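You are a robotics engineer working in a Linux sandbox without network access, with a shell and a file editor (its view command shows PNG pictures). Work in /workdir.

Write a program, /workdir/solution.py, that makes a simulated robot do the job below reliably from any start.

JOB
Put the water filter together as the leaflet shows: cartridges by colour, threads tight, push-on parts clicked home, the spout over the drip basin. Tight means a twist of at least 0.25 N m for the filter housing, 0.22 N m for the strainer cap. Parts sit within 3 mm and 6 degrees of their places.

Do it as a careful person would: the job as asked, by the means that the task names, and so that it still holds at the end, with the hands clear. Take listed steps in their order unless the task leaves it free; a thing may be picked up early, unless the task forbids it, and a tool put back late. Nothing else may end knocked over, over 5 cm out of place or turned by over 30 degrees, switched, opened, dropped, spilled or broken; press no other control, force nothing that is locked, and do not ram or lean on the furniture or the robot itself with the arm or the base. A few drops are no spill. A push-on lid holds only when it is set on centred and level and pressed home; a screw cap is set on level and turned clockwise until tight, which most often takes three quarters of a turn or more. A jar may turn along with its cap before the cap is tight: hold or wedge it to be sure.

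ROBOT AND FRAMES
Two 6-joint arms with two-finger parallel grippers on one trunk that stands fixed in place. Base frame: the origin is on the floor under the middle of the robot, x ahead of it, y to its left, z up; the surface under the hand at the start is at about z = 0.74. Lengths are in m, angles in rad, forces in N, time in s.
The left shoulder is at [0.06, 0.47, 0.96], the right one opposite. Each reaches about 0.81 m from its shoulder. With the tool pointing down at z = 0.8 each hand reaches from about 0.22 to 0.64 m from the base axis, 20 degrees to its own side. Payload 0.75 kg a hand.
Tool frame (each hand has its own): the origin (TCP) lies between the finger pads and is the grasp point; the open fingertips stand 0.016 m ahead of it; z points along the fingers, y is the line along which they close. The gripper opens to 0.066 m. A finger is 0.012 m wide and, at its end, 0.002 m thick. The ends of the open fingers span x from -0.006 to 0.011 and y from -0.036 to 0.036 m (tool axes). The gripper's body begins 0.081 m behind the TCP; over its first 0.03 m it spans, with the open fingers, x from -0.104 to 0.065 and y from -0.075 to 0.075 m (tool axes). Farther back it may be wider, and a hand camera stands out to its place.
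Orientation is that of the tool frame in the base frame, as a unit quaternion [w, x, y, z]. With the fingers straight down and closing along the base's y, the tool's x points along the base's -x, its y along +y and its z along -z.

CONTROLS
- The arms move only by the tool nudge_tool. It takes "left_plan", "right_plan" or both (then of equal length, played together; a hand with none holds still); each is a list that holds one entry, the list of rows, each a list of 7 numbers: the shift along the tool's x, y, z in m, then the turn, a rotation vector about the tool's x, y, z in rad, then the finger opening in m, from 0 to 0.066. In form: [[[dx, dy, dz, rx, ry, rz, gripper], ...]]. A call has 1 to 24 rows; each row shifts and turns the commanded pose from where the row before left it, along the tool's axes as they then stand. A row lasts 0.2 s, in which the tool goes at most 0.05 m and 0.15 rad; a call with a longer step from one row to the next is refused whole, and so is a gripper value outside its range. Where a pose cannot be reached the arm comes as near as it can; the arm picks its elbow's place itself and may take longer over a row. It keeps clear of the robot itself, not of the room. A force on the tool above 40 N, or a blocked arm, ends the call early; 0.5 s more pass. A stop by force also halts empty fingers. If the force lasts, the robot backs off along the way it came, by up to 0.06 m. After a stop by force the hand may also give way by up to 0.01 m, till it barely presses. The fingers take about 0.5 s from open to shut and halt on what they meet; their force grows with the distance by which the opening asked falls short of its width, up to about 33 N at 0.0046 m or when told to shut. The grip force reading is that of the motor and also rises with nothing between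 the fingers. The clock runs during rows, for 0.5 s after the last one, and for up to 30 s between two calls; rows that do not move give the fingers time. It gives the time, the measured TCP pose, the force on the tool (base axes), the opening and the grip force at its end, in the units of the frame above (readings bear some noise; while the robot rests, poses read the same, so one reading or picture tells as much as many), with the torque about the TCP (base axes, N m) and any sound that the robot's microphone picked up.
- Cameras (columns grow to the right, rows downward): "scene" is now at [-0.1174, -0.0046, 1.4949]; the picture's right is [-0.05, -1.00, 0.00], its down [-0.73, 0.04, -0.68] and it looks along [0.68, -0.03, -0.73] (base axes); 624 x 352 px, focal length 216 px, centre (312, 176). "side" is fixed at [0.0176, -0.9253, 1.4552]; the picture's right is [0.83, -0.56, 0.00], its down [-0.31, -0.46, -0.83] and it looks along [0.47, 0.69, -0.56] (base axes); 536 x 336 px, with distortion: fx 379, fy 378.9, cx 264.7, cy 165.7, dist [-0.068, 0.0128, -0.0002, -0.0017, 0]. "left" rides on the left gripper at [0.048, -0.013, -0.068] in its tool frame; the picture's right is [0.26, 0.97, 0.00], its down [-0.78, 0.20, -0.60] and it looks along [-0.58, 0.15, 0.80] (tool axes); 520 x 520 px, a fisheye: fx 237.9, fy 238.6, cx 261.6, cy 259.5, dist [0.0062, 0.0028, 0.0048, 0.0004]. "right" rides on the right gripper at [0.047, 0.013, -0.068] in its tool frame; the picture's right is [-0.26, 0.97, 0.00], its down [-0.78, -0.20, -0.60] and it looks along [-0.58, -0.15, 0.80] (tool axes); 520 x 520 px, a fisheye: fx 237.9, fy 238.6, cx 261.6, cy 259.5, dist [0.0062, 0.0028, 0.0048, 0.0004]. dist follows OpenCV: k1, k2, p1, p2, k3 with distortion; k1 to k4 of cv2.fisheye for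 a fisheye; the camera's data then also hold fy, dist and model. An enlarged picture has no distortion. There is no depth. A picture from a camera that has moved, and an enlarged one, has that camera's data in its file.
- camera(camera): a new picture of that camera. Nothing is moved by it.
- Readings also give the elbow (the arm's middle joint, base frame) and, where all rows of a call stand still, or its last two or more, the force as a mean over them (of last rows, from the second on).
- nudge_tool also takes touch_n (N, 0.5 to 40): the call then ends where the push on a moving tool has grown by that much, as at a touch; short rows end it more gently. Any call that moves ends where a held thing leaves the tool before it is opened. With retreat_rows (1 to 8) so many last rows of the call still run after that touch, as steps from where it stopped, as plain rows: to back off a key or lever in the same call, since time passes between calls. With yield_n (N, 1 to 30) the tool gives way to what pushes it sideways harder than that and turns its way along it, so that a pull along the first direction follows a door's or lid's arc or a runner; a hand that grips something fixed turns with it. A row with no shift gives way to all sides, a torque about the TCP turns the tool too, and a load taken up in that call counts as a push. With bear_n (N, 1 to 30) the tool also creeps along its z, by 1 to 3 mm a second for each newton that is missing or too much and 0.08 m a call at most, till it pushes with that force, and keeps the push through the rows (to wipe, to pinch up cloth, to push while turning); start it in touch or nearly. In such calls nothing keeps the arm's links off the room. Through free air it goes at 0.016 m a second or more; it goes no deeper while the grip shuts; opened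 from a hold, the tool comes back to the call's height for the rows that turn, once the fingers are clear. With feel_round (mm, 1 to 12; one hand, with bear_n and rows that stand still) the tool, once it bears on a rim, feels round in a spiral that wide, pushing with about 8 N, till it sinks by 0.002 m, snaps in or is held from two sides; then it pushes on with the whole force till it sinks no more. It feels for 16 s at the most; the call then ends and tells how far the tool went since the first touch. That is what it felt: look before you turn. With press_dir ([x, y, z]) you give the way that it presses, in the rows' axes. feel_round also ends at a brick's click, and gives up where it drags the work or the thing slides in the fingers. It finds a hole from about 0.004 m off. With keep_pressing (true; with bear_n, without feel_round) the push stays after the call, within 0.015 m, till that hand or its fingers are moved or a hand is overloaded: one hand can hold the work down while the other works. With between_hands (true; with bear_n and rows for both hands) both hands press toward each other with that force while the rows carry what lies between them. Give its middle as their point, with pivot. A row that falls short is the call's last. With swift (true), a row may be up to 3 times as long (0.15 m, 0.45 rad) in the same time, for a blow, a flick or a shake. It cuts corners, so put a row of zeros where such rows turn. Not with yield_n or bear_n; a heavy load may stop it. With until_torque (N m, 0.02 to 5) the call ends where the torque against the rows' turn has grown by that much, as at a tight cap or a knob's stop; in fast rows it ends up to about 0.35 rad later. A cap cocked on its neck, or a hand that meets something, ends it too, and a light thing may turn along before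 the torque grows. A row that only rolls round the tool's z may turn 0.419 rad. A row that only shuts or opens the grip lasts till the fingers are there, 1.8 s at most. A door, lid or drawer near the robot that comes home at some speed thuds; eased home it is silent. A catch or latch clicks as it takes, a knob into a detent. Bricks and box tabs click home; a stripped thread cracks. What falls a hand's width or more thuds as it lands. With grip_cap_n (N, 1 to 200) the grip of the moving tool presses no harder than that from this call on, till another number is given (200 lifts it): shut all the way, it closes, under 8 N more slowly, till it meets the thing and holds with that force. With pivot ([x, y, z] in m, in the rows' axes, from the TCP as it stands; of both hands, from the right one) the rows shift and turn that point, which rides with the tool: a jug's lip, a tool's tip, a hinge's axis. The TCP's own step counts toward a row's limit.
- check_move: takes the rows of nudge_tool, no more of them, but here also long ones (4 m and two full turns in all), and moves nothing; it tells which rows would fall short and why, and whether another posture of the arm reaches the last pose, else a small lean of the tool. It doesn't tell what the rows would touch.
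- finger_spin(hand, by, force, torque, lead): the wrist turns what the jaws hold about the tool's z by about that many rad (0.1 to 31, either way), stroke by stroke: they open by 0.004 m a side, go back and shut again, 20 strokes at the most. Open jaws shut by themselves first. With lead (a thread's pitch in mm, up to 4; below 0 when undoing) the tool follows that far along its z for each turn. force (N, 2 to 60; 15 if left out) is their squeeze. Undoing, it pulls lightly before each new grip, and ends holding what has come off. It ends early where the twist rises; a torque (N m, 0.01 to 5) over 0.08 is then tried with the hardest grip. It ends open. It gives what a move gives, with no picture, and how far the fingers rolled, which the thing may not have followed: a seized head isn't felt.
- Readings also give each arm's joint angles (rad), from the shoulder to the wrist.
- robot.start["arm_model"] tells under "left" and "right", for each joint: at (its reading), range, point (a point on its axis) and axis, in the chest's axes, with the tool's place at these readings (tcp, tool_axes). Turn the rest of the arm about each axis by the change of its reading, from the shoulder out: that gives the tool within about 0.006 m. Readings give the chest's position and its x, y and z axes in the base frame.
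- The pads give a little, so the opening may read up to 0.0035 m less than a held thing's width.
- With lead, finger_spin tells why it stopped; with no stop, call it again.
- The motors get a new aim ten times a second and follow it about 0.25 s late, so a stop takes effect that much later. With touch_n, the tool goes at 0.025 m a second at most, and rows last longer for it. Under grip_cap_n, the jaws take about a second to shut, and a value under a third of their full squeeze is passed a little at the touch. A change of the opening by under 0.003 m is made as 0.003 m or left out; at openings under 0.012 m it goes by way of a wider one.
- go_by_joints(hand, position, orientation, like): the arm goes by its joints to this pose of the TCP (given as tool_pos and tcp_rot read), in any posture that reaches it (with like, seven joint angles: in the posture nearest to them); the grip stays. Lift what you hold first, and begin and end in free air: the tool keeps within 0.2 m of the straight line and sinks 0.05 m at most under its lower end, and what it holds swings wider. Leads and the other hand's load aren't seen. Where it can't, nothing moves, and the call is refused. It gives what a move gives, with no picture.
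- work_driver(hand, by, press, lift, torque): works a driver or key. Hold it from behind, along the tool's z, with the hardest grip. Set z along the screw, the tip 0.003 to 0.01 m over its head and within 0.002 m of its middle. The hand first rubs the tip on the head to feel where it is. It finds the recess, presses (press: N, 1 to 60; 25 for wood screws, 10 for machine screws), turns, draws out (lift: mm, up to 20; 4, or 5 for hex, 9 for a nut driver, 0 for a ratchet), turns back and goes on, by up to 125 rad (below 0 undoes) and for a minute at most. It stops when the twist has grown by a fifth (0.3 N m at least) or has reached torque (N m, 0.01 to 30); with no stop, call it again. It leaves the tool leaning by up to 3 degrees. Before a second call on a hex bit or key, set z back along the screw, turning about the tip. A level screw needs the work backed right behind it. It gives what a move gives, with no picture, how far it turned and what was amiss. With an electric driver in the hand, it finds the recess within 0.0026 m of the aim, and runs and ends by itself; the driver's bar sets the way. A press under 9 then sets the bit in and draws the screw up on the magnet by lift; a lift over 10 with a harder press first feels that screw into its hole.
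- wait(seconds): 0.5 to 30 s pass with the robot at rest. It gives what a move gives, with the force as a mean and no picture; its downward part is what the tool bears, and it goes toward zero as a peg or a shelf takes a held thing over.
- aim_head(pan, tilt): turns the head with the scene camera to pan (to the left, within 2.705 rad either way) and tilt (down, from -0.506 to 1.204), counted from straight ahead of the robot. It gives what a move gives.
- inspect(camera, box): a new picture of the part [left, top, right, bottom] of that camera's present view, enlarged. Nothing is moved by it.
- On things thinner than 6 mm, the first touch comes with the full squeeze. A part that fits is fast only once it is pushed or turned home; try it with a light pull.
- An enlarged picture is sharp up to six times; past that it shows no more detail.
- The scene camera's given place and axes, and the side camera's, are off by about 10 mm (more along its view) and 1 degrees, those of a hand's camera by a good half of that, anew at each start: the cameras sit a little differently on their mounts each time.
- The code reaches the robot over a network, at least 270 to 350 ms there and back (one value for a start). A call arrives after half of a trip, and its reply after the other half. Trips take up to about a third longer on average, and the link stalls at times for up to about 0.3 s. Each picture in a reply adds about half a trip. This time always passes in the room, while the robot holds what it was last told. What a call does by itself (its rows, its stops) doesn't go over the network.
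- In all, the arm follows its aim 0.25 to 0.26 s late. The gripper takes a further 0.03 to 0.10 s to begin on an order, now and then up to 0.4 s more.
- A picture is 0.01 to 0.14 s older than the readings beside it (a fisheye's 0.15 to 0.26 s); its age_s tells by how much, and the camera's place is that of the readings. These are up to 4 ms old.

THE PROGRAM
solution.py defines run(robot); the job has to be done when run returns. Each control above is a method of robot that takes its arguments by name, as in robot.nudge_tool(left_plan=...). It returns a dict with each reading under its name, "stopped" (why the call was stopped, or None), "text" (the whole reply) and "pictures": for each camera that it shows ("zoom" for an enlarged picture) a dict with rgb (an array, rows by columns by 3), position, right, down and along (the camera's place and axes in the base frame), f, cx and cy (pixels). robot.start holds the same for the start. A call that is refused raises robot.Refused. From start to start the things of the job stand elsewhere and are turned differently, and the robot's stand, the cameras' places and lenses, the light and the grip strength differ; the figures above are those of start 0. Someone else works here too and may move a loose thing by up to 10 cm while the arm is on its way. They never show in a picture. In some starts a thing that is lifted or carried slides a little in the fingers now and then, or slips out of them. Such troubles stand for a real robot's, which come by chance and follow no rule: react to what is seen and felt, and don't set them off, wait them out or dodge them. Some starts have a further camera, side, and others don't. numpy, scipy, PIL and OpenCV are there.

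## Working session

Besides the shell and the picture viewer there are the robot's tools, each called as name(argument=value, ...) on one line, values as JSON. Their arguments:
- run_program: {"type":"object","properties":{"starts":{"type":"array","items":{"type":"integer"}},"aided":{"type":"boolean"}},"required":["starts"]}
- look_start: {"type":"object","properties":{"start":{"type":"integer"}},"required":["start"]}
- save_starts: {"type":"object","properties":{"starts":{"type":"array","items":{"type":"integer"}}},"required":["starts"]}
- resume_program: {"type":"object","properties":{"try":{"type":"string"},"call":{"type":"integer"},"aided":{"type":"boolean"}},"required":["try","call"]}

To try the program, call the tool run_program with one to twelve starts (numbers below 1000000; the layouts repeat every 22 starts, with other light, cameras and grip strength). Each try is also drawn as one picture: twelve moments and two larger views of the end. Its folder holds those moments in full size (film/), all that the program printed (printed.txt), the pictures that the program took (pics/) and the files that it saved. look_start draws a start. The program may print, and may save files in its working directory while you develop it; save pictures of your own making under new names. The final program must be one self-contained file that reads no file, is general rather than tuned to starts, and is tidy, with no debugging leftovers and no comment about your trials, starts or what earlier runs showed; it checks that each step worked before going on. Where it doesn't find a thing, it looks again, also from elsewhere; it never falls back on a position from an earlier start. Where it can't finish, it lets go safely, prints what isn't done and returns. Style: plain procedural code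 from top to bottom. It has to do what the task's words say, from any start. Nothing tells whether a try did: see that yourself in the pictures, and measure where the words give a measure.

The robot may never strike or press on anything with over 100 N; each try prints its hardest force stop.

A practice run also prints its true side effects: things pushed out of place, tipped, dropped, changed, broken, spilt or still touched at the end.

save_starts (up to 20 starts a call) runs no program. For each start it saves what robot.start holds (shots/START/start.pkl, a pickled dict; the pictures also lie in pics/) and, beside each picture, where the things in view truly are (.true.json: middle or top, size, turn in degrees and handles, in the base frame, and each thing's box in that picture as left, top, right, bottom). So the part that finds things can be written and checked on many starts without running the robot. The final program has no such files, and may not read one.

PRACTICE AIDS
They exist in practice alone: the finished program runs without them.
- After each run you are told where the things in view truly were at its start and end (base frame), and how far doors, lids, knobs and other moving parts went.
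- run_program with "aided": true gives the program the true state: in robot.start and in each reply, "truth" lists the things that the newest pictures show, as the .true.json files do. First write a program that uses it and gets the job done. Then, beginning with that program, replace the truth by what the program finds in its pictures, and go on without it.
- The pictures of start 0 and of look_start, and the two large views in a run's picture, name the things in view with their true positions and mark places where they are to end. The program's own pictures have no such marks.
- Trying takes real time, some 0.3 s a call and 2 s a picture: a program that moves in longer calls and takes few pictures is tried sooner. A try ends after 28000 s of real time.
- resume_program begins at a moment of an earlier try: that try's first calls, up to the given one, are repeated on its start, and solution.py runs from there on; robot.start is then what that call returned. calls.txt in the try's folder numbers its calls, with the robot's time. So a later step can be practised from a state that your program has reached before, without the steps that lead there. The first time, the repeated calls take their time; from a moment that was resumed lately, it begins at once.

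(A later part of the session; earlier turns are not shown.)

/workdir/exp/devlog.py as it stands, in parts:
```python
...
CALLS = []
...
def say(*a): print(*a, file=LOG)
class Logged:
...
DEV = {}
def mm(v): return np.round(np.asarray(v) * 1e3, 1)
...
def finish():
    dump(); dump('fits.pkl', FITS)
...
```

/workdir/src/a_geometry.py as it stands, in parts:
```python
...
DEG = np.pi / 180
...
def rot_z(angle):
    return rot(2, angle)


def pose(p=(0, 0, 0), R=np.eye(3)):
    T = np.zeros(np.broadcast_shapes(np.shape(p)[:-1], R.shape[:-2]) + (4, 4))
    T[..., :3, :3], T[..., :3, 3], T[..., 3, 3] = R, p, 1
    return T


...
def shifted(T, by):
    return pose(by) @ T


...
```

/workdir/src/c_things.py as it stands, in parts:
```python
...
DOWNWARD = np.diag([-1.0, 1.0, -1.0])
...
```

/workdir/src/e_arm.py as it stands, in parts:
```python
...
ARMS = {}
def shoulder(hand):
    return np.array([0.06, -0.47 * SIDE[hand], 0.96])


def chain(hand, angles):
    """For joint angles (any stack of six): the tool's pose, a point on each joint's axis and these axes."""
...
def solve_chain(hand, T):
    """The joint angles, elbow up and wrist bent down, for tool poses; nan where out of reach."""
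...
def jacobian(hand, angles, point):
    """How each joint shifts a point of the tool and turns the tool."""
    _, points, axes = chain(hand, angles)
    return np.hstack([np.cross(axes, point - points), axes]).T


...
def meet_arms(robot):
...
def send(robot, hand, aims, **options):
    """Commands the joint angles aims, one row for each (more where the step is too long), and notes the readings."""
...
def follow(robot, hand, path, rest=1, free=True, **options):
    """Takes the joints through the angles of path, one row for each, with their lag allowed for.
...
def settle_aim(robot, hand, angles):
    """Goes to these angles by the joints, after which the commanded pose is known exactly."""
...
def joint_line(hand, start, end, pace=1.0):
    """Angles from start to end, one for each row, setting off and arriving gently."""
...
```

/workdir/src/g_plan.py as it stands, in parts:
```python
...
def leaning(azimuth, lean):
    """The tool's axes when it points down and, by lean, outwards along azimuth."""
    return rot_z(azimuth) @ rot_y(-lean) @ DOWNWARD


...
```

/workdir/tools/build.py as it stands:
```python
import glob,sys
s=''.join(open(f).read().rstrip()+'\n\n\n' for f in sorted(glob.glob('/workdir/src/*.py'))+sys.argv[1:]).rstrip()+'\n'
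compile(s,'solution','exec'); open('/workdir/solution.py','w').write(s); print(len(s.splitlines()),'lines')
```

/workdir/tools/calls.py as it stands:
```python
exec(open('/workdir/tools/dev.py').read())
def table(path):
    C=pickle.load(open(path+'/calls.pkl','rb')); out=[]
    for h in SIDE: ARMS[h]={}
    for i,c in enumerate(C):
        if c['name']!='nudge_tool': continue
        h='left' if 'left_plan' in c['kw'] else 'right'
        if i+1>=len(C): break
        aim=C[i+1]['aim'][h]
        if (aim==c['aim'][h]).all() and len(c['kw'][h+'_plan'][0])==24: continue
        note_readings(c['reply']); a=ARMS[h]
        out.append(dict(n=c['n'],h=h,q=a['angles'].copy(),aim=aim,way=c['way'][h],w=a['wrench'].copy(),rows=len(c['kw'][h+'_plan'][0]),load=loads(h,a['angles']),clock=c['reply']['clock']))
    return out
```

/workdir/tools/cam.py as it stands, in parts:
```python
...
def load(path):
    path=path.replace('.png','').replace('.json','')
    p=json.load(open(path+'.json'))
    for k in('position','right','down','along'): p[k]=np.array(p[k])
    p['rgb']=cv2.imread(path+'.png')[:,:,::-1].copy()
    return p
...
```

```bash
cd /workdir && cat > tools/creepfit.py <<'E'
exec(open('/workdir/tools/calls.py').read())
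import glob,sys
np.set_printoptions(precision=2,suppress=True,linewidth=220)
A=[];b=[];info=[]
for d in sorted(glob.glob('runs/016_*')):
    C=pickle.load(open(d+'/calls.pkl','rb'))
    for i in range(3,len(C)-1):
        cs=C[i-2:i+1]
        if any(c['name']!='nudge_tool' or c['reply']['stopped'] for c in cs): continue
        h='left' if 'left_plan' in C[i]['kw'] else 'right'
        if any(h+'_plan' not in c['kw'] or len(c['kw'][h+'_plan'][0])!=2 or len(c['kw'])>1 for c in cs): continue
        da=C[i+1]['aim'][h]-C[i]['aim'][h]; dp=C[i]['aim'][h]-C[i-1]['aim'][h]
        if abs(da).max()>0.015 or abs(dp).max()>0.015 or da[1]<0.001 or dp[1]<0.001 or da[2] or dp[2] or da[0] or dp[0]: continue
        p=[np.array(c['reply'][h+'_tool_pos']) for c in cs]
        if p[1][2]-p[2][2]<0.0003 and p[0][2]-p[1][2]<0.001: continue
        if C[i]['reply'][h+'_ft_force'][2]>4: continue
        J=jacobian(h,C[i]['aim'][h],p[2])[:3]
        R=rot_z(C[i]['aim'][h][0]).T
        A.append(R@np.hstack([(J*da)[:,[1,3,4]],(J*dp)[:,[1,3,4]]])); b.append(R@(p[2]-p[1])); info.append((d[-2:],C[i]['n']))
A=np.array(A)*1e3;b=np.array(b)*1e3
x=np.linalg.lstsq(A.reshape(-1,6),b.ravel(),rcond=None)[0]
print(len(b),x,'res',(b-A@x).std(0),'plain',(b-A[:,:,:3].sum(2)).std(0))
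for a,bb,i in list(zip(A,b,info))[:40]: print(i,a[:,:3].sum(1),bb,bb-a[:,:3].sum(1))
E
python3 tools/creepfit.py
```

```text
193 [ 0.95  0.72  1.03 -0.03  0.25  0.37] res [0.91 0.52 1.3 ] plain [0.99 0.58 1.33]
('t0', 135) [-0.   -1.41 -2.04] [ 0.42 -0.79 -1.2 ] [0.42 0.62 0.84]
('t0', 136) [-0.48 -0.29 -1.98] [-1.86 -0.02 -4.2 ] [-1.38  0.27 -2.22]
('t0', 137) [ 1.55 -0.3  -1.85] [ 0.82 -1.08 -2.8 ] [-0.73 -0.78 -0.95]
('t0', 138) [ 0.68  1.2  -1.89] [-0.64 -0.03 -2.7 ] [-1.32 -1.23 -0.81]
('t0', 139) [ 1.38  0.9  -1.83] [ 1.49  0.53 -2.7 ] [ 0.11 -0.37 -0.87]
('t0', 140) [-0.21  0.31 -2.  ] [ 0.26  0.19 -1.2 ] [ 0.46 -0.12  0.8 ]
('t0', 166) [-0.57  0.48 -1.94] [ 0.58 -0.01 -1.2 ] [ 1.15 -0.49  0.74]
('t0', 167) [-1.45  0.49 -2.07] [-0.31  1.96 -1.  ] [1.14 1.47 1.07]
('t0', 168) [-0.67 -1.99 -2.19] [-1.32 -2.12 -4.1 ] [-0.65 -0.13 -1.91]
('t0', 169) [ 1.13  0.94 -1.9 ] [ 0.74  0.25 -2.3 ] [-0.39 -0.69 -0.4 ]
('t0', 170) [ 0.06  0.38 -1.96] [ 0.19  0.12 -0.2 ] [ 0.13 -0.26  1.76]
('t0', 171) [-0.12  0.27 -1.98] [ 0.61  0.8  -1.6 ] [0.73 0.53 0.38]
('t0', 172) [-0.72 -0.94 -2.28] [-0.14 -0.03 -1.8 ] [0.58 0.91 0.48]
('t0', 197) [ 0.67 -0.18 -1.99] [ 0.53 -0.1  -1.2 ] [-0.15  0.08  0.79]
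('t0', 198) [ 0.19 -0.09 -2.03] [ 0.75 -0.13 -0.7 ] [ 0.56 -0.04  1.33]
('t0', 209) [-1.75  0.74 -2.09] [-1.63 -0.15 -2.7 ] [ 0.11 -0.89 -0.61]
('t0', 210) [ 0.41  0.85 -1.93] [-0.92  1.53 -2.2 ] [-1.34  0.68 -0.27]
('t0', 211) [ 1.04 -1.09 -1.89] [-0.26 -0.78 -3.1 ] [-1.29  0.3  -1.21]
('t0', 212) [ 1.38  0.   -1.81] [ 2.03 -0.34 -0.5 ] [ 0.65 -0.34  1.31]
('t0', 214) [-1.69  0.19 -2.12] [ 0.73 -0.34 -0.7 ] [ 2.42 -0.54  1.42]
('t0', 226) [-0.35 -0.15 -2.07] [-0.17  0.11 -1.8 ] [0.18 0.25 0.27]
('t0', 227) [-0.13 -0.2  -2.04] [ 0.34 -0.21 -1.1 ] [ 0.47 -0.01  0.94]
('t0', 228) [-0.5  -0.   -2.06] [-2.21 -0.51 -4.6 ] [-1.71 -0.51 -2.54]
('t0', 229) [ 1.83  0.87 -1.8 ] [ 1.89 -0.    0.4 ] [ 0.06 -0.87  2.2 ]
('t0', 260) [-0.21 -0.64 -2.02] [-1.36  0.03 -4.  ] [-1.15  0.67 -1.98]
('t0', 261) [ 1.48 -0.56 -1.79] [ 0.6 -0.7 -1.8] [-0.88 -0.14 -0.01]
('t0', 262) [ 1.    0.24 -1.82] [ 3.1  -0.21 -0.3 ] [ 2.1  -0.45  1.52]
('t0', 295) [ 1.81  0.57 -1.85] [ 1.63  0.74 -0.1 ] [-0.18  0.17  1.75]
('t0', 296) [-0.22 -0.21 -1.96] [ 0.83  0.23 -0.9 ] [1.05 0.44 1.06]
('t0', 306) [-0.68  0.25 -2.06] [-0.79  0.77 -1.3 ] [-0.11  0.52  0.76]
('t0', 307) [ 0.79 -0.91 -1.73] [ 0.46 -1.02 -0.5 ] [-0.33 -0.1   1.23]
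('t0', 308) [-0.08  0.81 -2.11] [ 0.2   0.87 -2.4 ] [ 0.27  0.07 -0.29]
('t0', 309) [-0.15 -0.67 -1.75] [ 0.06  0.08 -1.8 ] [ 0.21  0.75 -0.05]
('t0', 310) [-0.2  -0.41 -1.87] [ 0.2   0.09 -1.3 ] [0.4  0.5  0.57]
('t0', 311) [-0.19 -0.53 -1.95] [-0.31  0.25 -0.9 ] [-0.12  0.79  1.05]
('t1', 62) [-1.3   0.01 -2.07] [-2.83 -0.07 -4.5 ] [-1.53 -0.08 -2.43]
('t1', 63) [ 2.26  0.61 -1.71] [ 2.69  0.05 -0.2 ] [ 0.43 -0.56  1.51]
('t1', 64) [-1.35  0.17 -2.16] [-0.35 -0.1  -0.6 ] [ 1.   -0.27  1.56]
('t1', 65) [-0.66  0.34 -2.03] [-2.73  0.51 -4.5 ] [-2.07  0.17 -2.47]
('t1', 69) [ 0.68  0.15 -1.92] [ 1.27  0.09 -2.  ] [ 0.59 -0.06 -0.08]
```

```bash
cd /workdir && cat > exp/e7.py <<'E'
def run(robot):
    robot = DEV['robot'] = Logged(robot)
    meet_arms(robot); h = 'right'; arm = ARMS[h]
    T = pose([0.5, -0.15, 0.86], leaning(36 * DEG, 10 * DEG)); q = solve_chain(h, T)
    e = np.eye(6) * 1e-3
    def cart(v): return lambda: [solve_chain(h, shifted(chain(h, arm['aim'])[0], rot_z(36 * DEG) @ v))] * 2
    def joint(d, rows=1): return lambda: [arm['aim'] + d * min(k / rows, 1) for k in range(1, rows + 2)]
    for tag, f, n in (('sh', joint(3.6 * e[1]), 14), ('sh slow', joint(3.6 * e[1], 8), 12), ('sh+wr', joint(3.6 * e[1] - 2.5 * e[4]), 14), ('wr+', joint(2 * e[4]), 12), ('fr', joint(2 * e[3]), 12),
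                      ('down2', cart([0, 0, -0.002]), 14), ('down.5', cart([0, 0, -0.0005]), 30), ('out.5', cart([0.0005, 0, 0]), 20), ('side.5', cart([0, 0.0005, 0]), 20)):
        settle_aim(robot, h, solve_chain(h, shifted(T, [0, 0, 0.05])))
        follow(robot, h, joint_line(h, arm['angles'], q))
        out = []; raw = []
        for k in range(n):
            p = arm['read'][:3, 3].copy(); a = np.array(CALLS[-1]['reply'][h + '_joint angles'])
            send(robot, h, f()); out.append(rot_z(-36 * DEG) @ (arm['read'][:3, 3] - p) * 1e3); raw.append((np.array(CALLS[-1]['reply'][h + '_joint angles']) - a)[[0, 1, 3, 4, 5]] * 1e3)
        say(tag)
        for name, row in zip('rtz', np.array(out).T): say(' ', name, ' '.join('%4.1f' % x for x in row))
        for name, row in zip('wsefp', np.array(raw).T):
            if abs(row).max() > 0: say(' ', name, ' '.join('%4.0f' % x for x in row))
    finish()
E
python3 tools/build.py exp/devlog.py exp/e7.py
```

```text
1716 lines
```

run_program(starts=[0], aided=true)

```text
start 0: the program ran to its end; ended at 225 s after 166 calls; force stops 0; side effects: none; picture: runs/017_start0/film.png
truly, at the start (base frame, m): seal ring middle [0.36, -0.266, 0.759], turned -89.0 degrees; sediment cartridge middle [0.466, 0.286, 0.784], turned -164.0 degrees; seal ring middle [0.362, -0.344, 0.759], turned -89.0 degrees; carbon cartridge middle [0.547, 0.435, 0.784], turned -25.0 degrees; seal ring middle [0.363, -0.422, 0.759], turned -89.0 degrees; membrane cartridge middle [0.427, 0.216, 0.784], turned 93.0 degrees; gauze strainer middle [0.359, -0.028, 0.756], turned 110.0 degrees; drip basin middle [0.522, -0.328, 0.75], turned 51.0 degrees; drip grid middle [0.55, -0.577, 0.75], turned -49.0 degrees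; filter housing middle [0.668, 0.228, 0.769], turned 2.0 degrees; filter housing middle [0.801, 0.436, 0.769], turned 69.0 degrees; filter housing middle [0.375, 0.097, 0.769], turned -141.0 degrees; strainer cap middle [0.384, 0.298, 0.754], turned 160.0 degrees; inlet elbow middle [0.557, 0.224, 0.75], turned -24.0 degrees; tap knob middle [0.69, -0.135, 0.751], turned 136.0 degrees; swan-neck spout middle [0.672, -0.402, 0.835], turned -2.0 degrees
truly, at the end (base frame, m): seal ring middle [0.36, -0.266, 0.759], turned -89.0 degrees; sediment cartridge middle [0.466, 0.286, 0.784], turned -164.0 degrees; seal ring middle [0.362, -0.344, 0.759], turned -89.0 degrees; carbon cartridge middle [0.547, 0.435, 0.784], turned -25.0 degrees; seal ring middle [0.363, -0.422, 0.759], turned -89.0 degrees; membrane cartridge middle [0.427, 0.216, 0.784], turned 93.0 degrees; gauze strainer middle [0.359, -0.028, 0.756], turned 110.0 degrees; drip basin middle [0.522, -0.328, 0.75], turned 51.0 degrees; drip grid middle [0.55, -0.577, 0.75], turned -49.0 degrees; filter housing middle [0.668, 0.228, 0.769], turned 2.0 degrees; filter housing middle [0.801, 0.436, 0.769], turned 69.0 degrees; filter housing middle [0.375, 0.097, 0.769], turned -141.0 degrees; strainer cap middle [0.384, 0.298, 0.754], turned 160.0 degrees; inlet elbow middle [0.557, 0.224, 0.75], turned -24.0 degrees; tap knob middle [0.69, -0.135, 0.751], turned 136.0 degrees; swan-neck spout middle [0.672, -0.402, 0.835], turned -2.0 degrees
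```

```bash
cd /workdir && cat runs/017_start0/log.txt
```

```text
sh
  r -0.3 -0.4 -0.6 -0.2 -2.3  0.4 -0.7 -0.6  0.8 -2.1 -0.1  0.9 -2.4  0.4
  t  0.4 -0.3  0.1  0.1 -0.9 -0.0  0.2  0.2 -0.3  1.0 -0.1  0.1 -0.7 -0.0
  z -1.8 -3.5 -1.3 -1.4 -4.0 -0.1 -3.2 -2.5 -0.3 -4.1 -1.5 -0.1 -4.8 -0.4
  s    2    7    2    1    7    0    7    4    0    7    3    0    9    0
  e    3    0    0    2    2    0    0    0    0    2    0    0    1   -1
  f    0    0    0    0   -5    0    0    0    0    5    0    0   -5    2
  p   -5    0    0   -2    7   -4    2    0   -5    5   -2   -5    5   -1
sh slow
  r -0.0 -1.1 -1.0 -0.3 -1.2 -0.9 -0.9 -1.4 -0.6  0.4 -2.9  1.3
  t  0.3  0.3 -0.3 -0.0  0.0  0.1  0.1 -0.0 -0.0 -0.0 -0.2  0.1
  z -2.3 -3.4 -1.0 -1.5 -2.2 -1.6 -1.6 -3.8 -2.6 -0.2 -3.8  0.1
  w    0    0    0    0    2    0   -2    0    0    0    0    0
  s    3    4    2    1    2    4    1    7    6    1    6    1
  e    2    4    1    0    4    2    0    0    0    0   -2    0
  p   -3   -6    4    0    0    0    3    4    0   -2   11   -6
sh+wr
  r  0.1 -0.0 -0.2 -0.6 -0.5  1.0 -0.8  0.0  0.3  0.3  0.4  0.2 -2.2  0.1
  t  0.0 -0.2  0.1 -0.1 -0.0  0.2 -0.1  0.0  0.3 -0.1 -0.0 -0.2  0.0  0.1
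  z -1.2 -1.9 -3.0 -2.1 -3.0 -0.5 -3.8 -2.6 -0.8 -1.8 -2.1 -1.8 -3.6 -2.3
  s    2    2    5    3    6    1    7    6    1    4    3    4    7    5
  e    1    4    0    0    0    2    0    0   -2    0    0    0    0   -2
  f    0    0    0    0    0    0    0    0    0    0    0    0    0    2
  p   -2   -5   -5    0    0   -7    2   -4   -3   -2   -5   -4    9   -2
wr+
  r -0.8 -1.0 -0.1 -1.9  0.1  0.0 -0.1 -1.8 -0.1 -0.1 -0.1 -0.1
  t -0.1 -0.2 -0.0  0.4 -0.1 -0.1 -0.0  0.2 -0.0  0.1 -0.0 -0.2
  z -1.2 -1.7 -0.3 -0.2 -0.1 -0.9 -0.2 -0.4 -0.2 -0.2 -0.1 -0.1
  s    0    0    0    0    0    2    0    0    0    0    0    0
  e    3    6    0    1   -1    3    0    0    0    2    0    0
  p    0   -3    0    9    0   -4    0    9    0    0    0    0
fr
  r -0.3 -0.2 -0.1 -0.0 -0.1 -0.1 -0.2 -0.3 -0.1 -0.1 -0.3 -0.4
  t -0.2  0.0  0.1  1.5 -0.0 -0.0 -0.2  1.5 -0.0 -0.0 -0.0  1.2
  z -0.5 -1.4 -0.3  0.0 -0.2 -0.2 -0.6 -0.1 -0.2 -0.2 -0.1 -0.6
  s    2    1    0    0    0    0    2    0    0    0    0    0
  e    2    0    0    0    2    0    0    0    2    0    0    1
  f    0    0    0    7    0    0    0    7    0    0    0    7
  p   -1    0    0    0    0    0    0    0    0    0    0    0
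down2
  r -0.0  0.6 -0.4  0.3  0.0 -0.1  0.2 -0.2 -0.3  0.2 -0.1 -0.5  0.7  0.3
  t -0.2  0.2 -0.1  0.0  0.0  0.1 -0.2  0.0 -0.0 -0.1  0.2 -0.2 -0.2  0.2
  z -3.4 -2.1 -1.0 -2.0 -2.0 -2.3 -2.8 -1.3 -1.5 -2.7 -1.6 -4.0 -0.3 -1.6
  s    6    4    0    3    2    2    7    0    2    3    2    7    2    1
  e    0    1    2    2    3    2    0    5    2    2    3    0    0    2
  f    0    0    0    0    0    0    0    0    0    0   -2    0    0    0
  p   -5   -5   -3   -4   -9   -3   -5   -7   -4   -5   -5   -2   -5   -6
down.5
  r -0.1  0.1 -0.8 -0.2  0.2 -0.2  0.1  0.4 -0.1 -0.1 -0.6 -0.1 -0.2  0.2 -0.2  0.4 -0.4 -0.2  0.1 -0.1  0.0  0.5 -0.3 -0.1  0.1  0.3 -0.2 -0.4 -0.1  0.4
  t -0.2  0.0  0.1  0.0 -0.0  0.0 -0.1 -0.0 -0.0 -0.1  0.3 -0.0 -0.2  0.1  0.0 -0.0 -0.2  0.0  0.4 -0.2  0.0  0.0  0.1 -0.0  0.0 -0.1  0.0  0.0 -0.1 -0.0
  z -0.5 -0.2 -1.4 -0.3 -0.4 -0.3 -0.1 -0.2 -0.3 -0.4 -1.4 -0.3 -0.4 -0.3 -0.4 -0.3 -0.7 -0.3 -0.5 -0.6 -0.8 -0.4 -0.3 -0.3 -0.2 -0.5 -0.3 -1.7 -1.0 -0.2
  w    0    0    0    0    0    0    0    0    0    0    0    0    0    0    0    0    0    0    0    0    0    0    2    0    0    0    0    0    0    0
  s    0    0    0    0    0    2    0    0    0    0    0    0    1    0    0    0    0    0    0    2    2    0    0    2    0    0    0    3    2    0
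  e    2    0    3    2    0    2    0    0    2    0    5    0    0    2    0    1    2    0    2    0    0    2    0    0    0    1    0    0    0    0
  f   -1    0    0    0    0    0    0    0    0    0    0    0    0    0    0    0    0    0    0    0    0    0    0    0    0    0    0    0    0    0
  p   -2    0   -3    0   -4    0   -1   -2   -2    0   -3    0    0   -4    0   -3   -2    0    0   -2   -1   -4    0    0   -2    0    0   -3    0   -2
out.5
  r -0.3  0.0 -0.5  0.0 -0.4  0.4  0.2  0.6  1.1  0.2  1.3  0.1  0.1  1.3  0.2  0.1  0.3  0.2  0.3  1.2
  t -0.3  0.0 -0.1  0.0 -0.2  0.1 -0.0  0.1  0.2 -0.0  0.1 -0.1  0.0  0.1 -0.0  0.0  0.0 -0.0  0.0 -0.1
  z -1.5 -0.2 -1.3  0.0 -0.9 -0.7  0.2  0.4  0.2  0.1 -0.6  0.1  0.1 -0.4  0.1  0.1  0.2  0.1 -0.1 -0.5
  w    0    0   -2    0    0    0    0    0    0    0    0    0    0    0    0    0    0    0    0    0
  s    1    0    2    0    4    1    0    2    4    0    7    0    0    3    2    0    2    0    1    6
  e    4    0    0    0   -2   -2   -2   -3   -9    0   -9    0    0   -8    0   -2   -4    0   -3   -7
  f   -1    0    0    0    0    1    0    0    0    0    0    0    0    0    0    0    0    0    0    0
  p   -2    0    0    0    3    0    0    2    5    0    2    0    0    5    0    0    4    0    2    1
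side.5
  r -0.2 -0.3 -0.2 -0.1  0.0 -0.2 -0.1 -0.1 -0.2 -0.2  0.0 -0.2 -0.1 -0.1  0.2 -0.3 -0.1 -0.3  0.2 -0.1
  t  0.0 -0.1  0.1 -0.0  0.4  0.9  0.1  0.4  0.3  0.1  1.1  0.1  0.4  0.5  1.1  0.3  0.5  0.3  0.2  0.5
  z -0.4 -0.2 -0.2 -0.3 -0.5 -0.3 -0.2 -0.2 -0.4 -0.2 -0.3 -0.2 -0.2  0.1 -0.3 -0.2 -0.1 -0.2 -0.1 -0.1
  w    0    2    0    0    0    2    0    2    0    0    1    0    2    0    4    0    0    1    0    2
  s    0    0    2    0    0    0    1    0    0    0    0    0    0    0    0    0    2    0    0    0
  e    2    0    0    0    0    2    0    0    0    1    0    0    0    0    2    0    0    0    0    0
  f    0    0    0    0    0   -2    0    0    0    0    0    0    0    0    0   -2    0    0    0    0
  p    0    0    0    0    0    0    0    0   -2    0    0    0    0    0   -2    2    0    0    0    0
```

```bash
cd /workdir && cat > exp/e7.py <<'E'
def run(robot):
    robot = DEV['robot'] = Logged(robot)
    meet_arms(robot); h = 'right'; arm = ARMS[h]
    e = np.eye(6) * 1e-3
    for az, lean, j in ((0, 0, 5), (36, 10, 5), (36, 10, 3), (0, 0, 4), (36, 10, 4)):
        T = pose(shoulder(h) * [1, 1, 0] + rot_z(az * DEG) @ [0.5, 0, 0.95], leaning(az * DEG, lean * DEG)); q = solve_chain(h, T)
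        settle_aim(robot, h, q); send(robot, h, [q] * 8)
        say(az, lean, j)
        a0 = np.array(CALLS[-1]['reply'][h + '_joint angles'])[[0, 1, 3, 4, 5, 6]]; a = a0
        for k in list(range(1, 25)) + list(range(23, 3, -1)):
            send(robot, h, [q + 1.5 * k * e[j]])
            b = np.array(CALLS[-1]['reply'][h + '_joint angles'])[[0, 1, 3, 4, 5, 6]]
            if abs(b - a).max() > 0.0025: say('  %.1f' % (1.5 * k), np.round((b - a0) * 1e3).astype(int), np.round(np.roll(Rotation.from_matrix(chain(h, arm['aim'])[0][:3, :3]).as_quat(), 1), 4))
            a = b
    finish()
E
python3 tools/build.py exp/devlog.py exp/e7.py
```

```text
1711 lines
```

run_program(starts=[0], aided=true)

```text
start 0: the program ran to its end; ended at 247 s after 230 calls; force stops 0; side effects: none; picture: runs/018_start0/film.png
truly, at the start (base frame, m): seal ring middle [0.36, -0.266, 0.759], turned -89.0 degrees; sediment cartridge middle [0.466, 0.286, 0.784], turned -164.0 degrees; seal ring middle [0.362, -0.344, 0.759], turned -89.0 degrees; carbon cartridge middle [0.547, 0.435, 0.784], turned -25.0 degrees; seal ring middle [0.363, -0.422, 0.759], turned -89.0 degrees; membrane cartridge middle [0.427, 0.216, 0.784], turned 93.0 degrees; gauze strainer middle [0.359, -0.028, 0.756], turned 110.0 degrees; drip basin middle [0.522, -0.328, 0.75], turned 51.0 degrees; drip grid middle [0.55, -0.577, 0.75], turned -49.0 degrees; filter housing middle [0.668, 0.228, 0.769], turned 2.0 degrees; filter housing middle [0.801, 0.436, 0.769], turned 69.0 degrees; filter housing middle [0.375, 0.097, 0.769], turned -141.0 degrees; strainer cap middle [0.384, 0.298, 0.754], turned 160.0 degrees; inlet elbow middle [0.557, 0.224, 0.75], turned -24.0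 degrees; tap knob middle [0.69, -0.135, 0.751], turned 136.0 degrees; swan-neck spout middle [0.672, -0.402, 0.835], turned -2.0 degrees
truly, at the end (base frame, m): seal ring middle [0.36, -0.266, 0.759], turned -89.0 degrees; sediment cartridge middle [0.466, 0.286, 0.784], turned -164.0 degrees; seal ring middle [0.362, -0.344, 0.759], turned -89.0 degrees; carbon cartridge middle [0.547, 0.435, 0.784], turned -25.0 degrees; seal ring middle [0.363, -0.422, 0.759], turned -89.0 degrees; membrane cartridge middle [0.427, 0.216, 0.784], turned 93.0 degrees; gauze strainer middle [0.359, -0.028, 0.756], turned 110.0 degrees; drip basin middle [0.522, -0.328, 0.75], turned 51.0 degrees; drip grid middle [0.55, -0.577, 0.75], turned -49.0 degrees; filter housing middle [0.668, 0.228, 0.769], turned 2.0 degrees; filter housing middle [0.801, 0.436, 0.769], turned 69.0 degrees; filter housing middle [0.375, 0.097, 0.769], turned -141.0 degrees; strainer cap middle [0.384, 0.298, 0.754], turned 160.0 degrees; inlet elbow middle [0.557, 0.224, 0.75], turned -24.0 degrees; tap knob middle [0.69, -0.135, 0.751], turned 136.0 degrees; swan-neck spout middle [0.672, -0.402, 0.835], turned -2.0 degrees
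```

```bash
cd /workdir && cat runs/018_start0/log.txt
```

```text
0 0 5
  4.5 [ 0  2  0  0 -2  3] [-0.      0.0022  1.     -0.    ]
  15.0 [ 0  2 -1  0  2 12] [-0.      0.0075  1.     -0.    ]
  22.5 [ 0  3 -3  0 -2 17] [-0.      0.0112  0.9999 -0.    ]
  27.0 [ 0  3 -3  0 -4 23] [-0.      0.0135  0.9999 -0.    ]
  28.5 [ 0  3 -3  0  0 26] [-0.      0.0142  0.9999 -0.    ]
  30.0 [ 0  3 -3  0  3 26] [-0.      0.015   0.9999 -0.    ]
  34.5 [ 0  5 -5  0  2 31] [-0.      0.0172  0.9999 -0.    ]
  27.0 [ 0  5 -7  0 -4 31] [-0.      0.0135  0.9999 -0.    ]
  22.5 [ 0  5 -5 -1  2 28] [-0.      0.0112  0.9999 -0.    ]
  18.0 [ 0  7 -7 -1  5 28] [-0.     0.009  1.    -0.   ]
  15.0 [ 0  7 -8  4  2 19] [-0.      0.0075  1.     -0.    ]
  12.0 [ 0  7 -8  4  2 14] [-0.     0.006  1.    -0.   ]
36 10 5
  22.5 [-2 -5  3  2 -3 11] [ 0.0826 -0.2972  0.9508  0.0279]
  27.0 [-2 -7  5  2 -7 14] [ 0.0825 -0.295   0.9515  0.028 ]
  31.5 [-2 -7  7  2 -8 25] [ 0.0825 -0.2929  0.9522  0.0282]
  22.5 [ -2 -10   8   0  -5  23] [ 0.0826 -0.2972  0.9508  0.0279]
  16.5 [ -2 -10   8   2  -3  16] [ 0.0827 -0.3     0.9499  0.0276]
  13.5 [ -2 -10   8   2  -5  12] [ 0.0827 -0.3014  0.9495  0.0275]
  7.5 [ -2 -12   7   2  -3   7] [ 0.0828 -0.3043  0.9486  0.0272]
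36 10 3
  7.5 [ 0  0  0  7  0 -2] [ 0.0818 -0.3068  0.9478  0.0303]
  16.5 [ 0  0  0 16  0 -2] [ 0.0805 -0.3055  0.9482  0.0344]
  24.0 [ 0 -2  0 23  0 -2] [ 0.0794 -0.3044  0.9485  0.0378]
  31.5 [ 0 -2  0 30  0 -2] [ 0.0782 -0.3033  0.9488  0.0412]
  27.0 [ 0 -2  0 31 -4 -8] [ 0.0789 -0.3039  0.9486  0.0392]
  22.5 [ 0 -2  0 21 -2 -8] [ 0.0796 -0.3046  0.9484  0.0371]
  13.5 [ 0 -2  0 12  2 -8] [ 0.0809 -0.3059  0.948   0.033 ]
0 0 4
  6.0 [ 0  1 -1  0  5  5] [-0.003  0.     1.     0.   ]
  10.5 [ 0  1 -1 -1 10  5] [-0.0052  0.      1.      0.    ]
  16.5 [ 0  1 -5 -1 19  5] [-0.0082  0.      1.      0.    ]
  22.5 [ 0  3 -5 -1 21  5] [-0.0112  0.      0.9999  0.    ]
  27.0 [ 0  3 -5 -1 24  5] [-0.0135  0.      0.9999  0.    ]
  31.5 [ 0  3 -5 -1 31  5] [-0.0157  0.      0.9999  0.    ]
  36.0 [ 0  3 -5 -1 38  5] [-0.018   0.      0.9998  0.    ]
  30.0 [ 0  5 -8  2 31  5] [-0.015   0.      0.9999  0.    ]
  24.0 [ 0  5 -8  2 26  5] [-0.012   0.      0.9999  0.    ]
  19.5 [ 0  5 -8  2 23  5] [-0.0097  0.      1.      0.    ]
  18.0 [ 0  5 -8  2 26  5] [-0.009  0.     1.     0.   ]
  15.0 [  0   5 -10   2  14   5] [-0.0075  0.      1.      0.    ]
36 10 4
  10.5 [ 0 -2  5 -2 16  0] [ 0.0779 -0.308   0.9479  0.0253]
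  22.5 [ 0 -4  5 -2 28  0] [ 0.0722 -0.3081  0.9483  0.0235]
  31.5 [ 0 -6  5 -2 35  0] [ 0.068  -0.3082  0.9486  0.0221]
  27.0 [ 0 -7  4 -2 25  0] [ 0.0701 -0.3082  0.9485  0.0228]
  18.0 [ 0 -7  2  0 21  0] [ 0.0744 -0.3081  0.9481  0.0242]
  12.0 [ 0 -7  2  0 11  0] [ 0.0772 -0.308   0.9479  0.0251]
  10.5 [ 0 -9  4  0  5  0] [ 0.0779 -0.308   0.9479  0.0253]
```

```bash
cd /workdir && cat > exp/e7.py <<'E'
def run(robot):
    robot = DEV['robot'] = Logged(robot)
    meet_arms(robot); h = 'right'; arm = ARMS[h]
    T = pose([0.5, -0.15, 0.86], leaning(36 * DEG, 10 * DEG)); q = solve_chain(h, T)
    e = np.eye(6) * 1e-3
    def by_joints(d): return lambda: settle_aim(robot, h, arm['aim'] + d)
    def nudge(d, **kw): return lambda: send(robot, h, [arm['aim'] + d] * 2, **kw)
    def back(d): return lambda: send(robot, h, [arm['aim'] + 6 * d, arm['aim'] + d, arm['aim'] + d])
    for tag, f, n in (('J fr', by_joints(2 * e[3]), 12), ('J wr', by_joints(2 * e[4]), 12), ('J sh', by_joints(3.6 * e[1]), 12), ('swift fr', nudge(2 * e[3], swift=True), 12),
                      ('pivot fr', nudge(2 * e[3], pivot=[0, 0, 0]), 12), ('touch fr', nudge(2 * e[3], touch_n=30), 12), ('back fr', back(-2 * e[3]), 12), ('back wr', back(-2 * e[4]), 12)):
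        settle_aim(robot, h, solve_chain(h, shifted(T, [0, 0, 0.05])))
        settle_aim(robot, h, q); t0 = robot.clock
        out = []; raw = []
        for k in range(n):
            p = arm['read'][:3, 3].copy(); a = np.array(CALLS[-1]['reply'][h + '_joint angles'])
            f(); out.append(rot_z(-36 * DEG) @ (arm['read'][:3, 3] - p) * 1e3); raw.append((np.array(CALLS[-1]['reply'][h + '_joint angles']) - a)[[0, 1, 3, 4, 5]] * 1e3)
        say(tag, (robot.clock - t0) / n)
        for name, row in zip('rtz', np.array(out).T): say(' ', name, ' '.join('%4.1f' % x for x in row))
        for name, row in zip('wsefp', np.array(raw).T):
            if abs(row).max() > 2.5: say(' ', name, ' '.join('%4.0f' % x for x in row))
    finish()
E
python3 tools/build.py exp/devlog.py exp/e7.py
```

```text
1717 lines
```

run_program(starts=[0], aided=true)

```text
start 0: the program ran to its end; ended at 135 s after 112 calls; force stops 0; side effects: none; picture: runs/019_start0/film.png
truly, at the start (base frame, m): seal ring middle [0.36, -0.266, 0.759], turned -89.0 degrees; sediment cartridge middle [0.466, 0.286, 0.784], turned -164.0 degrees; seal ring middle [0.362, -0.344, 0.759], turned -89.0 degrees; carbon cartridge middle [0.547, 0.435, 0.784], turned -25.0 degrees; seal ring middle [0.363, -0.422, 0.759], turned -89.0 degrees; membrane cartridge middle [0.427, 0.216, 0.784], turned 93.0 degrees; gauze strainer middle [0.359, -0.028, 0.756], turned 110.0 degrees; drip basin middle [0.522, -0.328, 0.75], turned 51.0 degrees; drip grid middle [0.55, -0.577, 0.75], turned -49.0 degrees; filter housing middle [0.668, 0.228, 0.769], turned 2.0 degrees; filter housing middle [0.801, 0.436, 0.769], turned 69.0 degrees; filter housing middle [0.375, 0.097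, 0.769], turned -141.0 degrees; strainer cap middle [0.384, 0.298, 0.754], turned 160.0 degrees; inlet elbow middle [0.557, 0.224, 0.75], turned -24.0 degrees; tap knob middle [0.69, -0.135, 0.751], turned 136.0 degrees; swan-neck spout middle [0.672, -0.402, 0.835], turned -2.0 degrees
truly, at the end (base frame, m): seal ring middle [0.36, -0.266, 0.759], turned -89.0 degrees; sediment cartridge middle [0.466, 0.286, 0.784], turned -164.0 degrees; seal ring middle [0.362, -0.344, 0.759], turned -89.0 degrees; carbon cartridge middle [0.547, 0.435, 0.784], turned -25.0 degrees; seal ring middle [0.363, -0.422, 0.759], turned -89.0 degrees; membrane cartridge middle [0.427, 0.216, 0.784], turned 93.0 degrees; gauze strainer middle [0.359, -0.028, 0.756], turned 110.0 degrees; drip basin middle [0.522, -0.328, 0.75], turned 51.0 degrees; drip grid middle [0.55, -0.577, 0.75], turned -49.0 degrees; filter housing middle [0.668, 0.228, 0.769], turned 2.0 degrees; filter housing middle [0.801, 0.436, 0.769], turned 69.0 degrees; filter housing middle [0.375, 0.097, 0.769], turned -141.0 degrees; strainer cap middle [0.384, 0.298, 0.754], turned 160.0 degrees; inlet elbow middle [0.557, 0.224, 0.75], turned -24.0 degrees; tap knob middle [0.69, -0.135, 0.751], turned 136.0 degrees; swan-neck spout middle [0.672, -0.402, 0.835], turned -2.0 degrees
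```

```bash
cd /workdir && cat runs/019_start0/log.txt
```

```text
J fr 1.025
  r  0.0 -0.2 -0.3  0.2 -0.3 -0.1 -0.1 -0.2 -0.1  0.0 -0.4 -0.1
  t  0.0  0.0 -0.2  1.3 -0.1 -0.0 -0.0  1.5 -0.0  0.0  1.2  0.1
  z -0.5 -0.3 -0.8 -0.3 -0.7 -0.2 -0.2 -0.1 -0.1 -0.2 -0.2 -0.1
  e    0    2    0    0    3    0    0    0    0    2    0    0
  f    0    0    0    7    0    0    0    9    0    0    5    2
  p   -4    0    0   -1   -2    0    0    0    0    0    2    0
J wr 1.0166666666666666
  r -0.5 -0.1 -0.1 -0.3 -1.5 -0.1 -0.1 -0.6 -0.1 -0.9 -0.1 -1.1
  t -0.1 -0.0 -0.0 -0.0 -1.2 -0.0 -0.0  0.4 -0.0 -0.2 -0.0  0.2
  z -1.0 -0.3 -0.5 -0.3 -0.6 -0.2 -0.2 -0.4 -0.2 -0.1 -0.2 -0.4
  e    3    0    2    2    0    0    0    0    2    0    0    1
  f    0    0    0    0   -5    0    0    0    0    0    0    0
  p   -3    0   -2    0    7    2    0    1    0    2    0    5
J sh 1.05
  r -0.6 -0.2 -0.1 -2.3  1.1 -0.6 -4.0  0.2  1.8 -1.6 -1.6  0.1
  t -0.1  0.0 -0.2  1.1 -0.7 -0.1 -0.1  0.2  0.1 -0.1 -0.1  0.1
  z -2.3 -3.1 -1.3 -4.0 -0.2 -0.9 -6.7 -0.8 -0.1 -2.6 -3.1 -1.5
  s    0    5    2    7    0    0   12    2    0    5    5    4
  e    7    0    4    0    0    3    2   -2    0    0    0    0
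  f    0    0    0    5   -3    0    0    0    0    0    0    0
  p   -7   -4   -3    5   -5   -4   12   -1   -7    5    2    0
swift fr 1.2333333333333332
  r  0.2 -0.1  0.3 -1.2 -0.1 -0.2  0.1 -0.5 -0.1  0.0 -0.1  0.6
  t -0.3 -0.0  0.9  0.1 -0.0  0.1  0.2  1.1 -0.0  0.0  1.2  0.2
  z -1.0 -0.3 -0.5 -1.3 -0.2 -0.2 -0.1 -0.4 -0.2 -0.1 -0.2 -0.2
  e    1    0    2    5    0    0    0    0    2    0    0    0
  f    0    0    5    0    0    0    0    7    0    0    7    2
  p   -5    0   -4   -1    0    0    0    1    0   -1    1   -5
pivot fr 1.2250000000000003
  r -0.2 -1.2 -0.2 -0.1 -0.4  0.0  0.0 -0.6  0.0  0.1 -0.1  0.0
  t  0.1 -0.1  0.0  1.3  0.0  0.0  0.0  1.2  0.0 -0.1  0.1  0.0
  z -1.5 -1.6 -0.3 -0.2 -0.2 -0.2 -0.1 -0.1 -0.1 -0.1 -0.1 -0.1
  e    4    5    0    2    0    0    0    0    0   -2    0    0
  f    0    0    0    7    0    0    0    7    0    0    0    0
  p   -5   -2    0    0    2    0    0    3    0    0    0    0
touch fr 1.2250000000000003
  r -0.1 -0.1 -0.1 -0.0 -0.1 -0.1  0.1 -0.1 -0.1 -0.1 -0.4 -0.1
  t -0.2 -0.0  0.1  1.4  0.1 -0.0 -0.1  1.3 -0.0 -0.0  0.8 -0.0
  z -1.7 -0.3 -0.4 -0.1 -0.2 -0.3 -0.2 -0.2 -0.2 -0.2 -0.3 -0.2
  s    4    0    0    0    1    0    0    0    0    0    0    0
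  f    0    0    0    8    0    0    0    7    0    0    6    0
  p   -3    0    0    0    0    0   -2    0    0    0    2    0
back fr 1.4166666666666667
  r -1.2 -0.1  0.2 -0.2 -0.3 -0.1 -0.0 -0.4  0.0 -0.3  0.0 -0.3
  t -0.5 -0.8 -0.6  0.8 -0.3 -0.6 -0.7 -0.5  0.0 -1.0  0.2 -0.0
  z -3.0 -0.1 -0.3 -0.2 -0.1 -0.2 -0.3 -0.3 -0.1 -0.8 -0.1 -0.1
  e    5    0    0    0    2    0    0    0    0    2    0    0
  f   -3   -4   -3    3   -2   -3   -4   -1    0   -9    2    0
  p   -5    0    0   -2    0    0    2    1    0   -1   -2    2
back wr 1.4416666666666675
  r  0.3 -0.2 -0.8  1.6 -0.1  0.4 -0.5  0.2  2.0 -0.2  0.0 -0.7
  t  1.4  0.1  0.2 -0.2 -0.5 -0.0  0.1  0.2 -0.5  0.0  0.0  0.1
  z -2.0 -0.3 -1.3  0.0 -0.3 -0.1 -1.3  0.0 -0.4 -0.2  0.0  0.0
  s    3    0    0    0    0    2    2    0    0    0    0    0
  e    2    1    4    0    2    0    0    0    1    0    0    0
  f    7    0    0    2   -5    1    0    0   -1    0    0    0
  p   -7   -2   -3   -9    2   -2    0    0  -12    0    0    3
```

```bash
cd /workdir && cat > tools/quant.py <<'E'
exec(open('/workdir/tools/calls.py').read())
import glob,sys
np.set_printoptions(precision=2,suppress=True,linewidth=220)
rows=[]
for d in ['runs/016_start0','runs/016_start3','runs/016_start8']:
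    rows+=[c for c in table(d) if c['h']=='right' and abs(c['w'][2])<6]
aim=np.array([c['aim'] for c in rows]); q=np.array([c['q'] for c in rows]); load=np.array([c['load'] for c in rows]); way=np.array([c['way'] for c in rows])
res=q-aim
for j in (3,4,5):
    X=np.stack([load[:,j],way[:,j],np.ones(len(q))],1); ok=abs(res[:,j]-np.median(res[:,j]))<0.02
    x=np.linalg.lstsq(X[ok],res[ok,j],rcond=None)[0]; res[:,j]-=X@x; print(j,x*1e3,res[ok,j].std()*1e3)
ok=abs(res[:,3:]).max(1)<0.015; print(ok.sum())
T=chain('right',aim)[0]; R=Rotation.from_matrix(T[:,:3,:3])
def test(name,R2,p=None):
    d=solve_chain('right',pose(T[:,:3,3] if p is None else p,R2.as_matrix()))-aim
    c=[np.corrcoef(np.nan_to_num(d[ok,j]),res[ok,j])[0,1] for j in (3,4,5)]
    out.append((sum(c),name,np.array(c)))
out=[]
rd=lambda v,s:np.round(v/s)*s
for s in (0.01,0.005,0.004,0.0025,0.002,0.001,1/127,1/255,1/256,1/128): test(('quat',s),Rotation.from_quat(rd(R.as_quat(),s)))
for s in (0.01,0.005,0.02,0.5*DEG,DEG,0.25*DEG):
    test(('rotvec',s),Rotation.from_rotvec(rd(R.as_rotvec(),s)))
    test(('matrix',s),Rotation.from_matrix(rd(R.as_matrix(),s)))
    for seq in ('xyz','xzy','yxz','yzx','zxy','zyx','zyz','zxz','xyx','xzx','yxy','yzy'):
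        for F,nm in ((np.eye(3),''),(DOWNWARD,'D')):
            Fr=Rotation.from_matrix(F)
            test((seq+nm,s),Rotation.from_euler(seq,rd((R*Fr).as_euler(seq),s))*Fr)
for s in (0.001,0.002): test(('pos',s),R,rd(T[:,:3,3],s))
for o in sorted(out,key=lambda o:-o[0])[:6]: print(o[1:])
E
python3 tools/quant.py 2>&1 | grep -v Warn
```

```text
3 [15.61 -2.08 -1.13] 3.937588047941061
4 [ 7.46 -1.59  2.27] 6.851306008192661
5 [128.    -4.02   0.74] 5.702748972811092
764
(('quat', 0.004), array([0.11, 0.07, 0.07]))
(('zxy', 0.004363323129985824), array([0.1 , 0.05, 0.08]))
(('zxyD', 0.004363323129985824), array([0.1 , 0.05, 0.08]))
(('zyx', 0.01), array([0.02, 0.06, 0.09]))
(('xzx', 0.01), array([0.05, 0.01, 0.11]))
(('xyx', 0.01), array([ 0.05, -0.01,  0.12]))
```

```bash
cd /workdir
cat tools/showfit.py; grep -n "" runs/016_start8/fitlog.txt | sed -n '/call 20[5-9]\|call 2[1-5][0-9]/p' | cut -c1-130
```

```text
exec(open('/workdir/tools/dev.py').read())
# showfit.py size cols run:k[:viewindex][c] ...   (c = crop)
ims=[]; cache={}
for a in sys.argv[3:]:
    crop=a.endswith('c'); a=a.rstrip('c').split(':'); 
    if a[0] not in cache: cache={a[0]:pickle.load(open(f'/workdir/runs/{a[0].replace("_","_start")}/fits.pkl','rb'))}
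    F=cache[a[0]][int(a[1])]; v=F['views'][int(a[2]) if len(a)>2 else -1]; v=dict(v,image=np.float32(v['image']))
    S=int(sys.argv[1]); sol=moved(F['result'][0],F['solids']); sc=S/520
    if crop:
        e=visible_edges(v,sol,F['others'])['pixels']
        if len(e): sc=min(4,S/(np.ptp(e,axis=0).max()+30))
    im=overlay(v,sol,F['others'],scale=sc,crop=crop)[::-1,::-1].copy()
    cv2.putText(im,'%s:%s %.2f'%(a[0],a[1],F['result'][1]),(3,14),0,0.45,(255,255,0),1,cv2.LINE_AA); ims.append(im)
sheet(ims,'/workdir/view/a.png',int(sys.argv[2]))
51:fit 50 call 207: 9 solids share 0.39 n 193 move [ 1.7  1.3 -2.1] [1.3 1.  2.8]
52:fit 51 call 207: 9 solids share 0.41 n 307 move [ 0.2 -0.  -0.7] [-0.1  0.4 -0.1]
53:fit 52 call 214: 9 solids share 0.19 n 356 move [-0.7 -0.2 -0. ] [-0.3  0.5  0.3]
54:fit 53 call 214: 9 solids share 0.27 n 351 move [ 6.  -1.1 -4.2] [-4.7  1.4  3.1]
55:fit 54 call 214: 15 solids share 0.59 n 406 move [ 2.8  1.2 -0.5] [ 0.1 -0.2  0.9]
56:fit 55 call 217: 9 solids share 0.23 n 352 move [ 0.6 -1.3 -0.6] [-0.2 -0.2  0.2]
57:fit 56 call 217: 9 solids share 0.39 n 359 move [3.7 0.3 1.1] [-6.3  3.1  3.9]
58:fit 57 call 217: 15 solids share 0.57 n 422 move [0.2 0.4 2.7] [-0.1 -0.   0.3]
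59:fit 58 call 220: 9 solids share 0.35 n 371 move [ 0.  -0.1  0.3] [ 0.2  0.2 -0.2]
60:fit 59 call 220: 9 solids share 0.39 n 374 move [-2.5  0.1  3.7] [-0.1  0.   0.9]
61:fit 60 call 220: 15 solids share 0.57 n 387 move [0.5 0.8 2.5] [-0.1  0.1  0.3]
62:fit 61 call 238: 15 solids share 0.62 n 750 move [0.  0.1 1.2] [ 0.1 -0.2 -0. ]
63:fit 62 call 238: 9 solids share 0.34 n 309 move [ 1.4 -1.1  0.7] [ 0.1  0.1 -5.1]
64:fit 63 call 238: 9 solids share 0.44 n 280 move [ 5.   0.6 -2.4] [ 3.9 -2.3 -2. ]
65:fit 64 call 238: 9 solids share 0.44 n 292 move [-3.5 -0.5 -4.3] [2.9 1.3 5.1]
66:fit 65 call 241: 9 solids share 0.40 n 198 move [ 5.9  1.4 -2.6] [ 1.1 -3.2 -5.3]
67:fit 66 call 241: 9 solids share 0.42 n 352 move [ 0.6 -0.4  0.1] [-0.8 -1.2  0.4]
68:fit 67 call 251: 9 solids share 0.36 n 356 move [-0.1 -0.2  0.3] [ 0.2  0.2 -0.2]
69:fit 68 call 251: 9 solids share 0.38 n 357 move [ 3.2 -0.6  0.2] [ 0.8  4.5 -0.4]
70:fit 69 call 251: 15 solids share 0.59 n 388 move [0.5 0.2 2.9] [-0.1  0.   0.2]
```

```bash
cd /workdir && python3 tools/showfit.py 520 3 016_8:51:0 016_8:51:1 016_8:59:0 016_8:59:1 016_8:63:0 016_8:63:1; cat tools/dev.py
```

```text
import glob,pickle,sys,os,json
_src=''.join(open(f).read()+'\n' for f in sorted(glob.glob('/workdir/src/*.py')))
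exec(compile(_src,'built','exec'),globals())
np.set_printoptions(precision=4,suppress=True,linewidth=200)
def load_pic(path):
    path=path.replace('.png','').replace('.json','')
    p=json.load(open(path+'.json'))
    for k in('position','right','down','along'): p[k]=np.array(p[k])
    p['rgb']=cv2.imread(path+'.png')[:,:,::-1].copy()
    return p
def overlay(view,solids,others=(),scale=2,gain=1.3,crop=False,img=None,col=(0,255,0)):
    im=cv2.resize(np.uint8(np.clip(view['image']*gain,0,255)),None,fx=scale,fy=scale,interpolation=cv2.INTER_CUBIC) if img is None else img
    e=visible_edges(view,solids,list(others))
    for p,s in zip(e['pixels'],e['step']):
        q=(p+0.5)*scale-0.5
        cv2.circle(im,(int(round(q[0]*16)),int(round(q[1]*16))),12,col if not np.isnan(s[0]) else (255,0,255),-1,cv2.LINE_AA,4)
    if crop and len(e['pixels']):
        lo=np.maximum((e['pixels'].min(0)-15)*scale,0).astype(int); hi=((e['pixels'].max(0)+15)*scale).astype(int)
        im=im[lo[1]:hi[1],lo[0]:hi[0]]
    return im
def sheet(ims,out,cols=3,size=None):
    if size: ims=[cv2.resize(i,None,fx=size/max(i.shape[:2]),fy=size/max(i.shape[:2]),interpolation=cv2.INTER_AREA) for i in ims]
    h=max(i.shape[0] for i in ims); w=max(i.shape[1] for i in ims); rows=(len(ims)+cols-1)//cols
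    W=np.zeros((h*rows,w*cols,3),np.uint8)
    for k,i in enumerate(ims): W[(k//cols)*h:(k//cols)*h+i.shape[0],(k%cols)*w:(k%cols)*w+i.shape[1]]=i
    cv2.imwrite(out,W[:,:,::-1])
```

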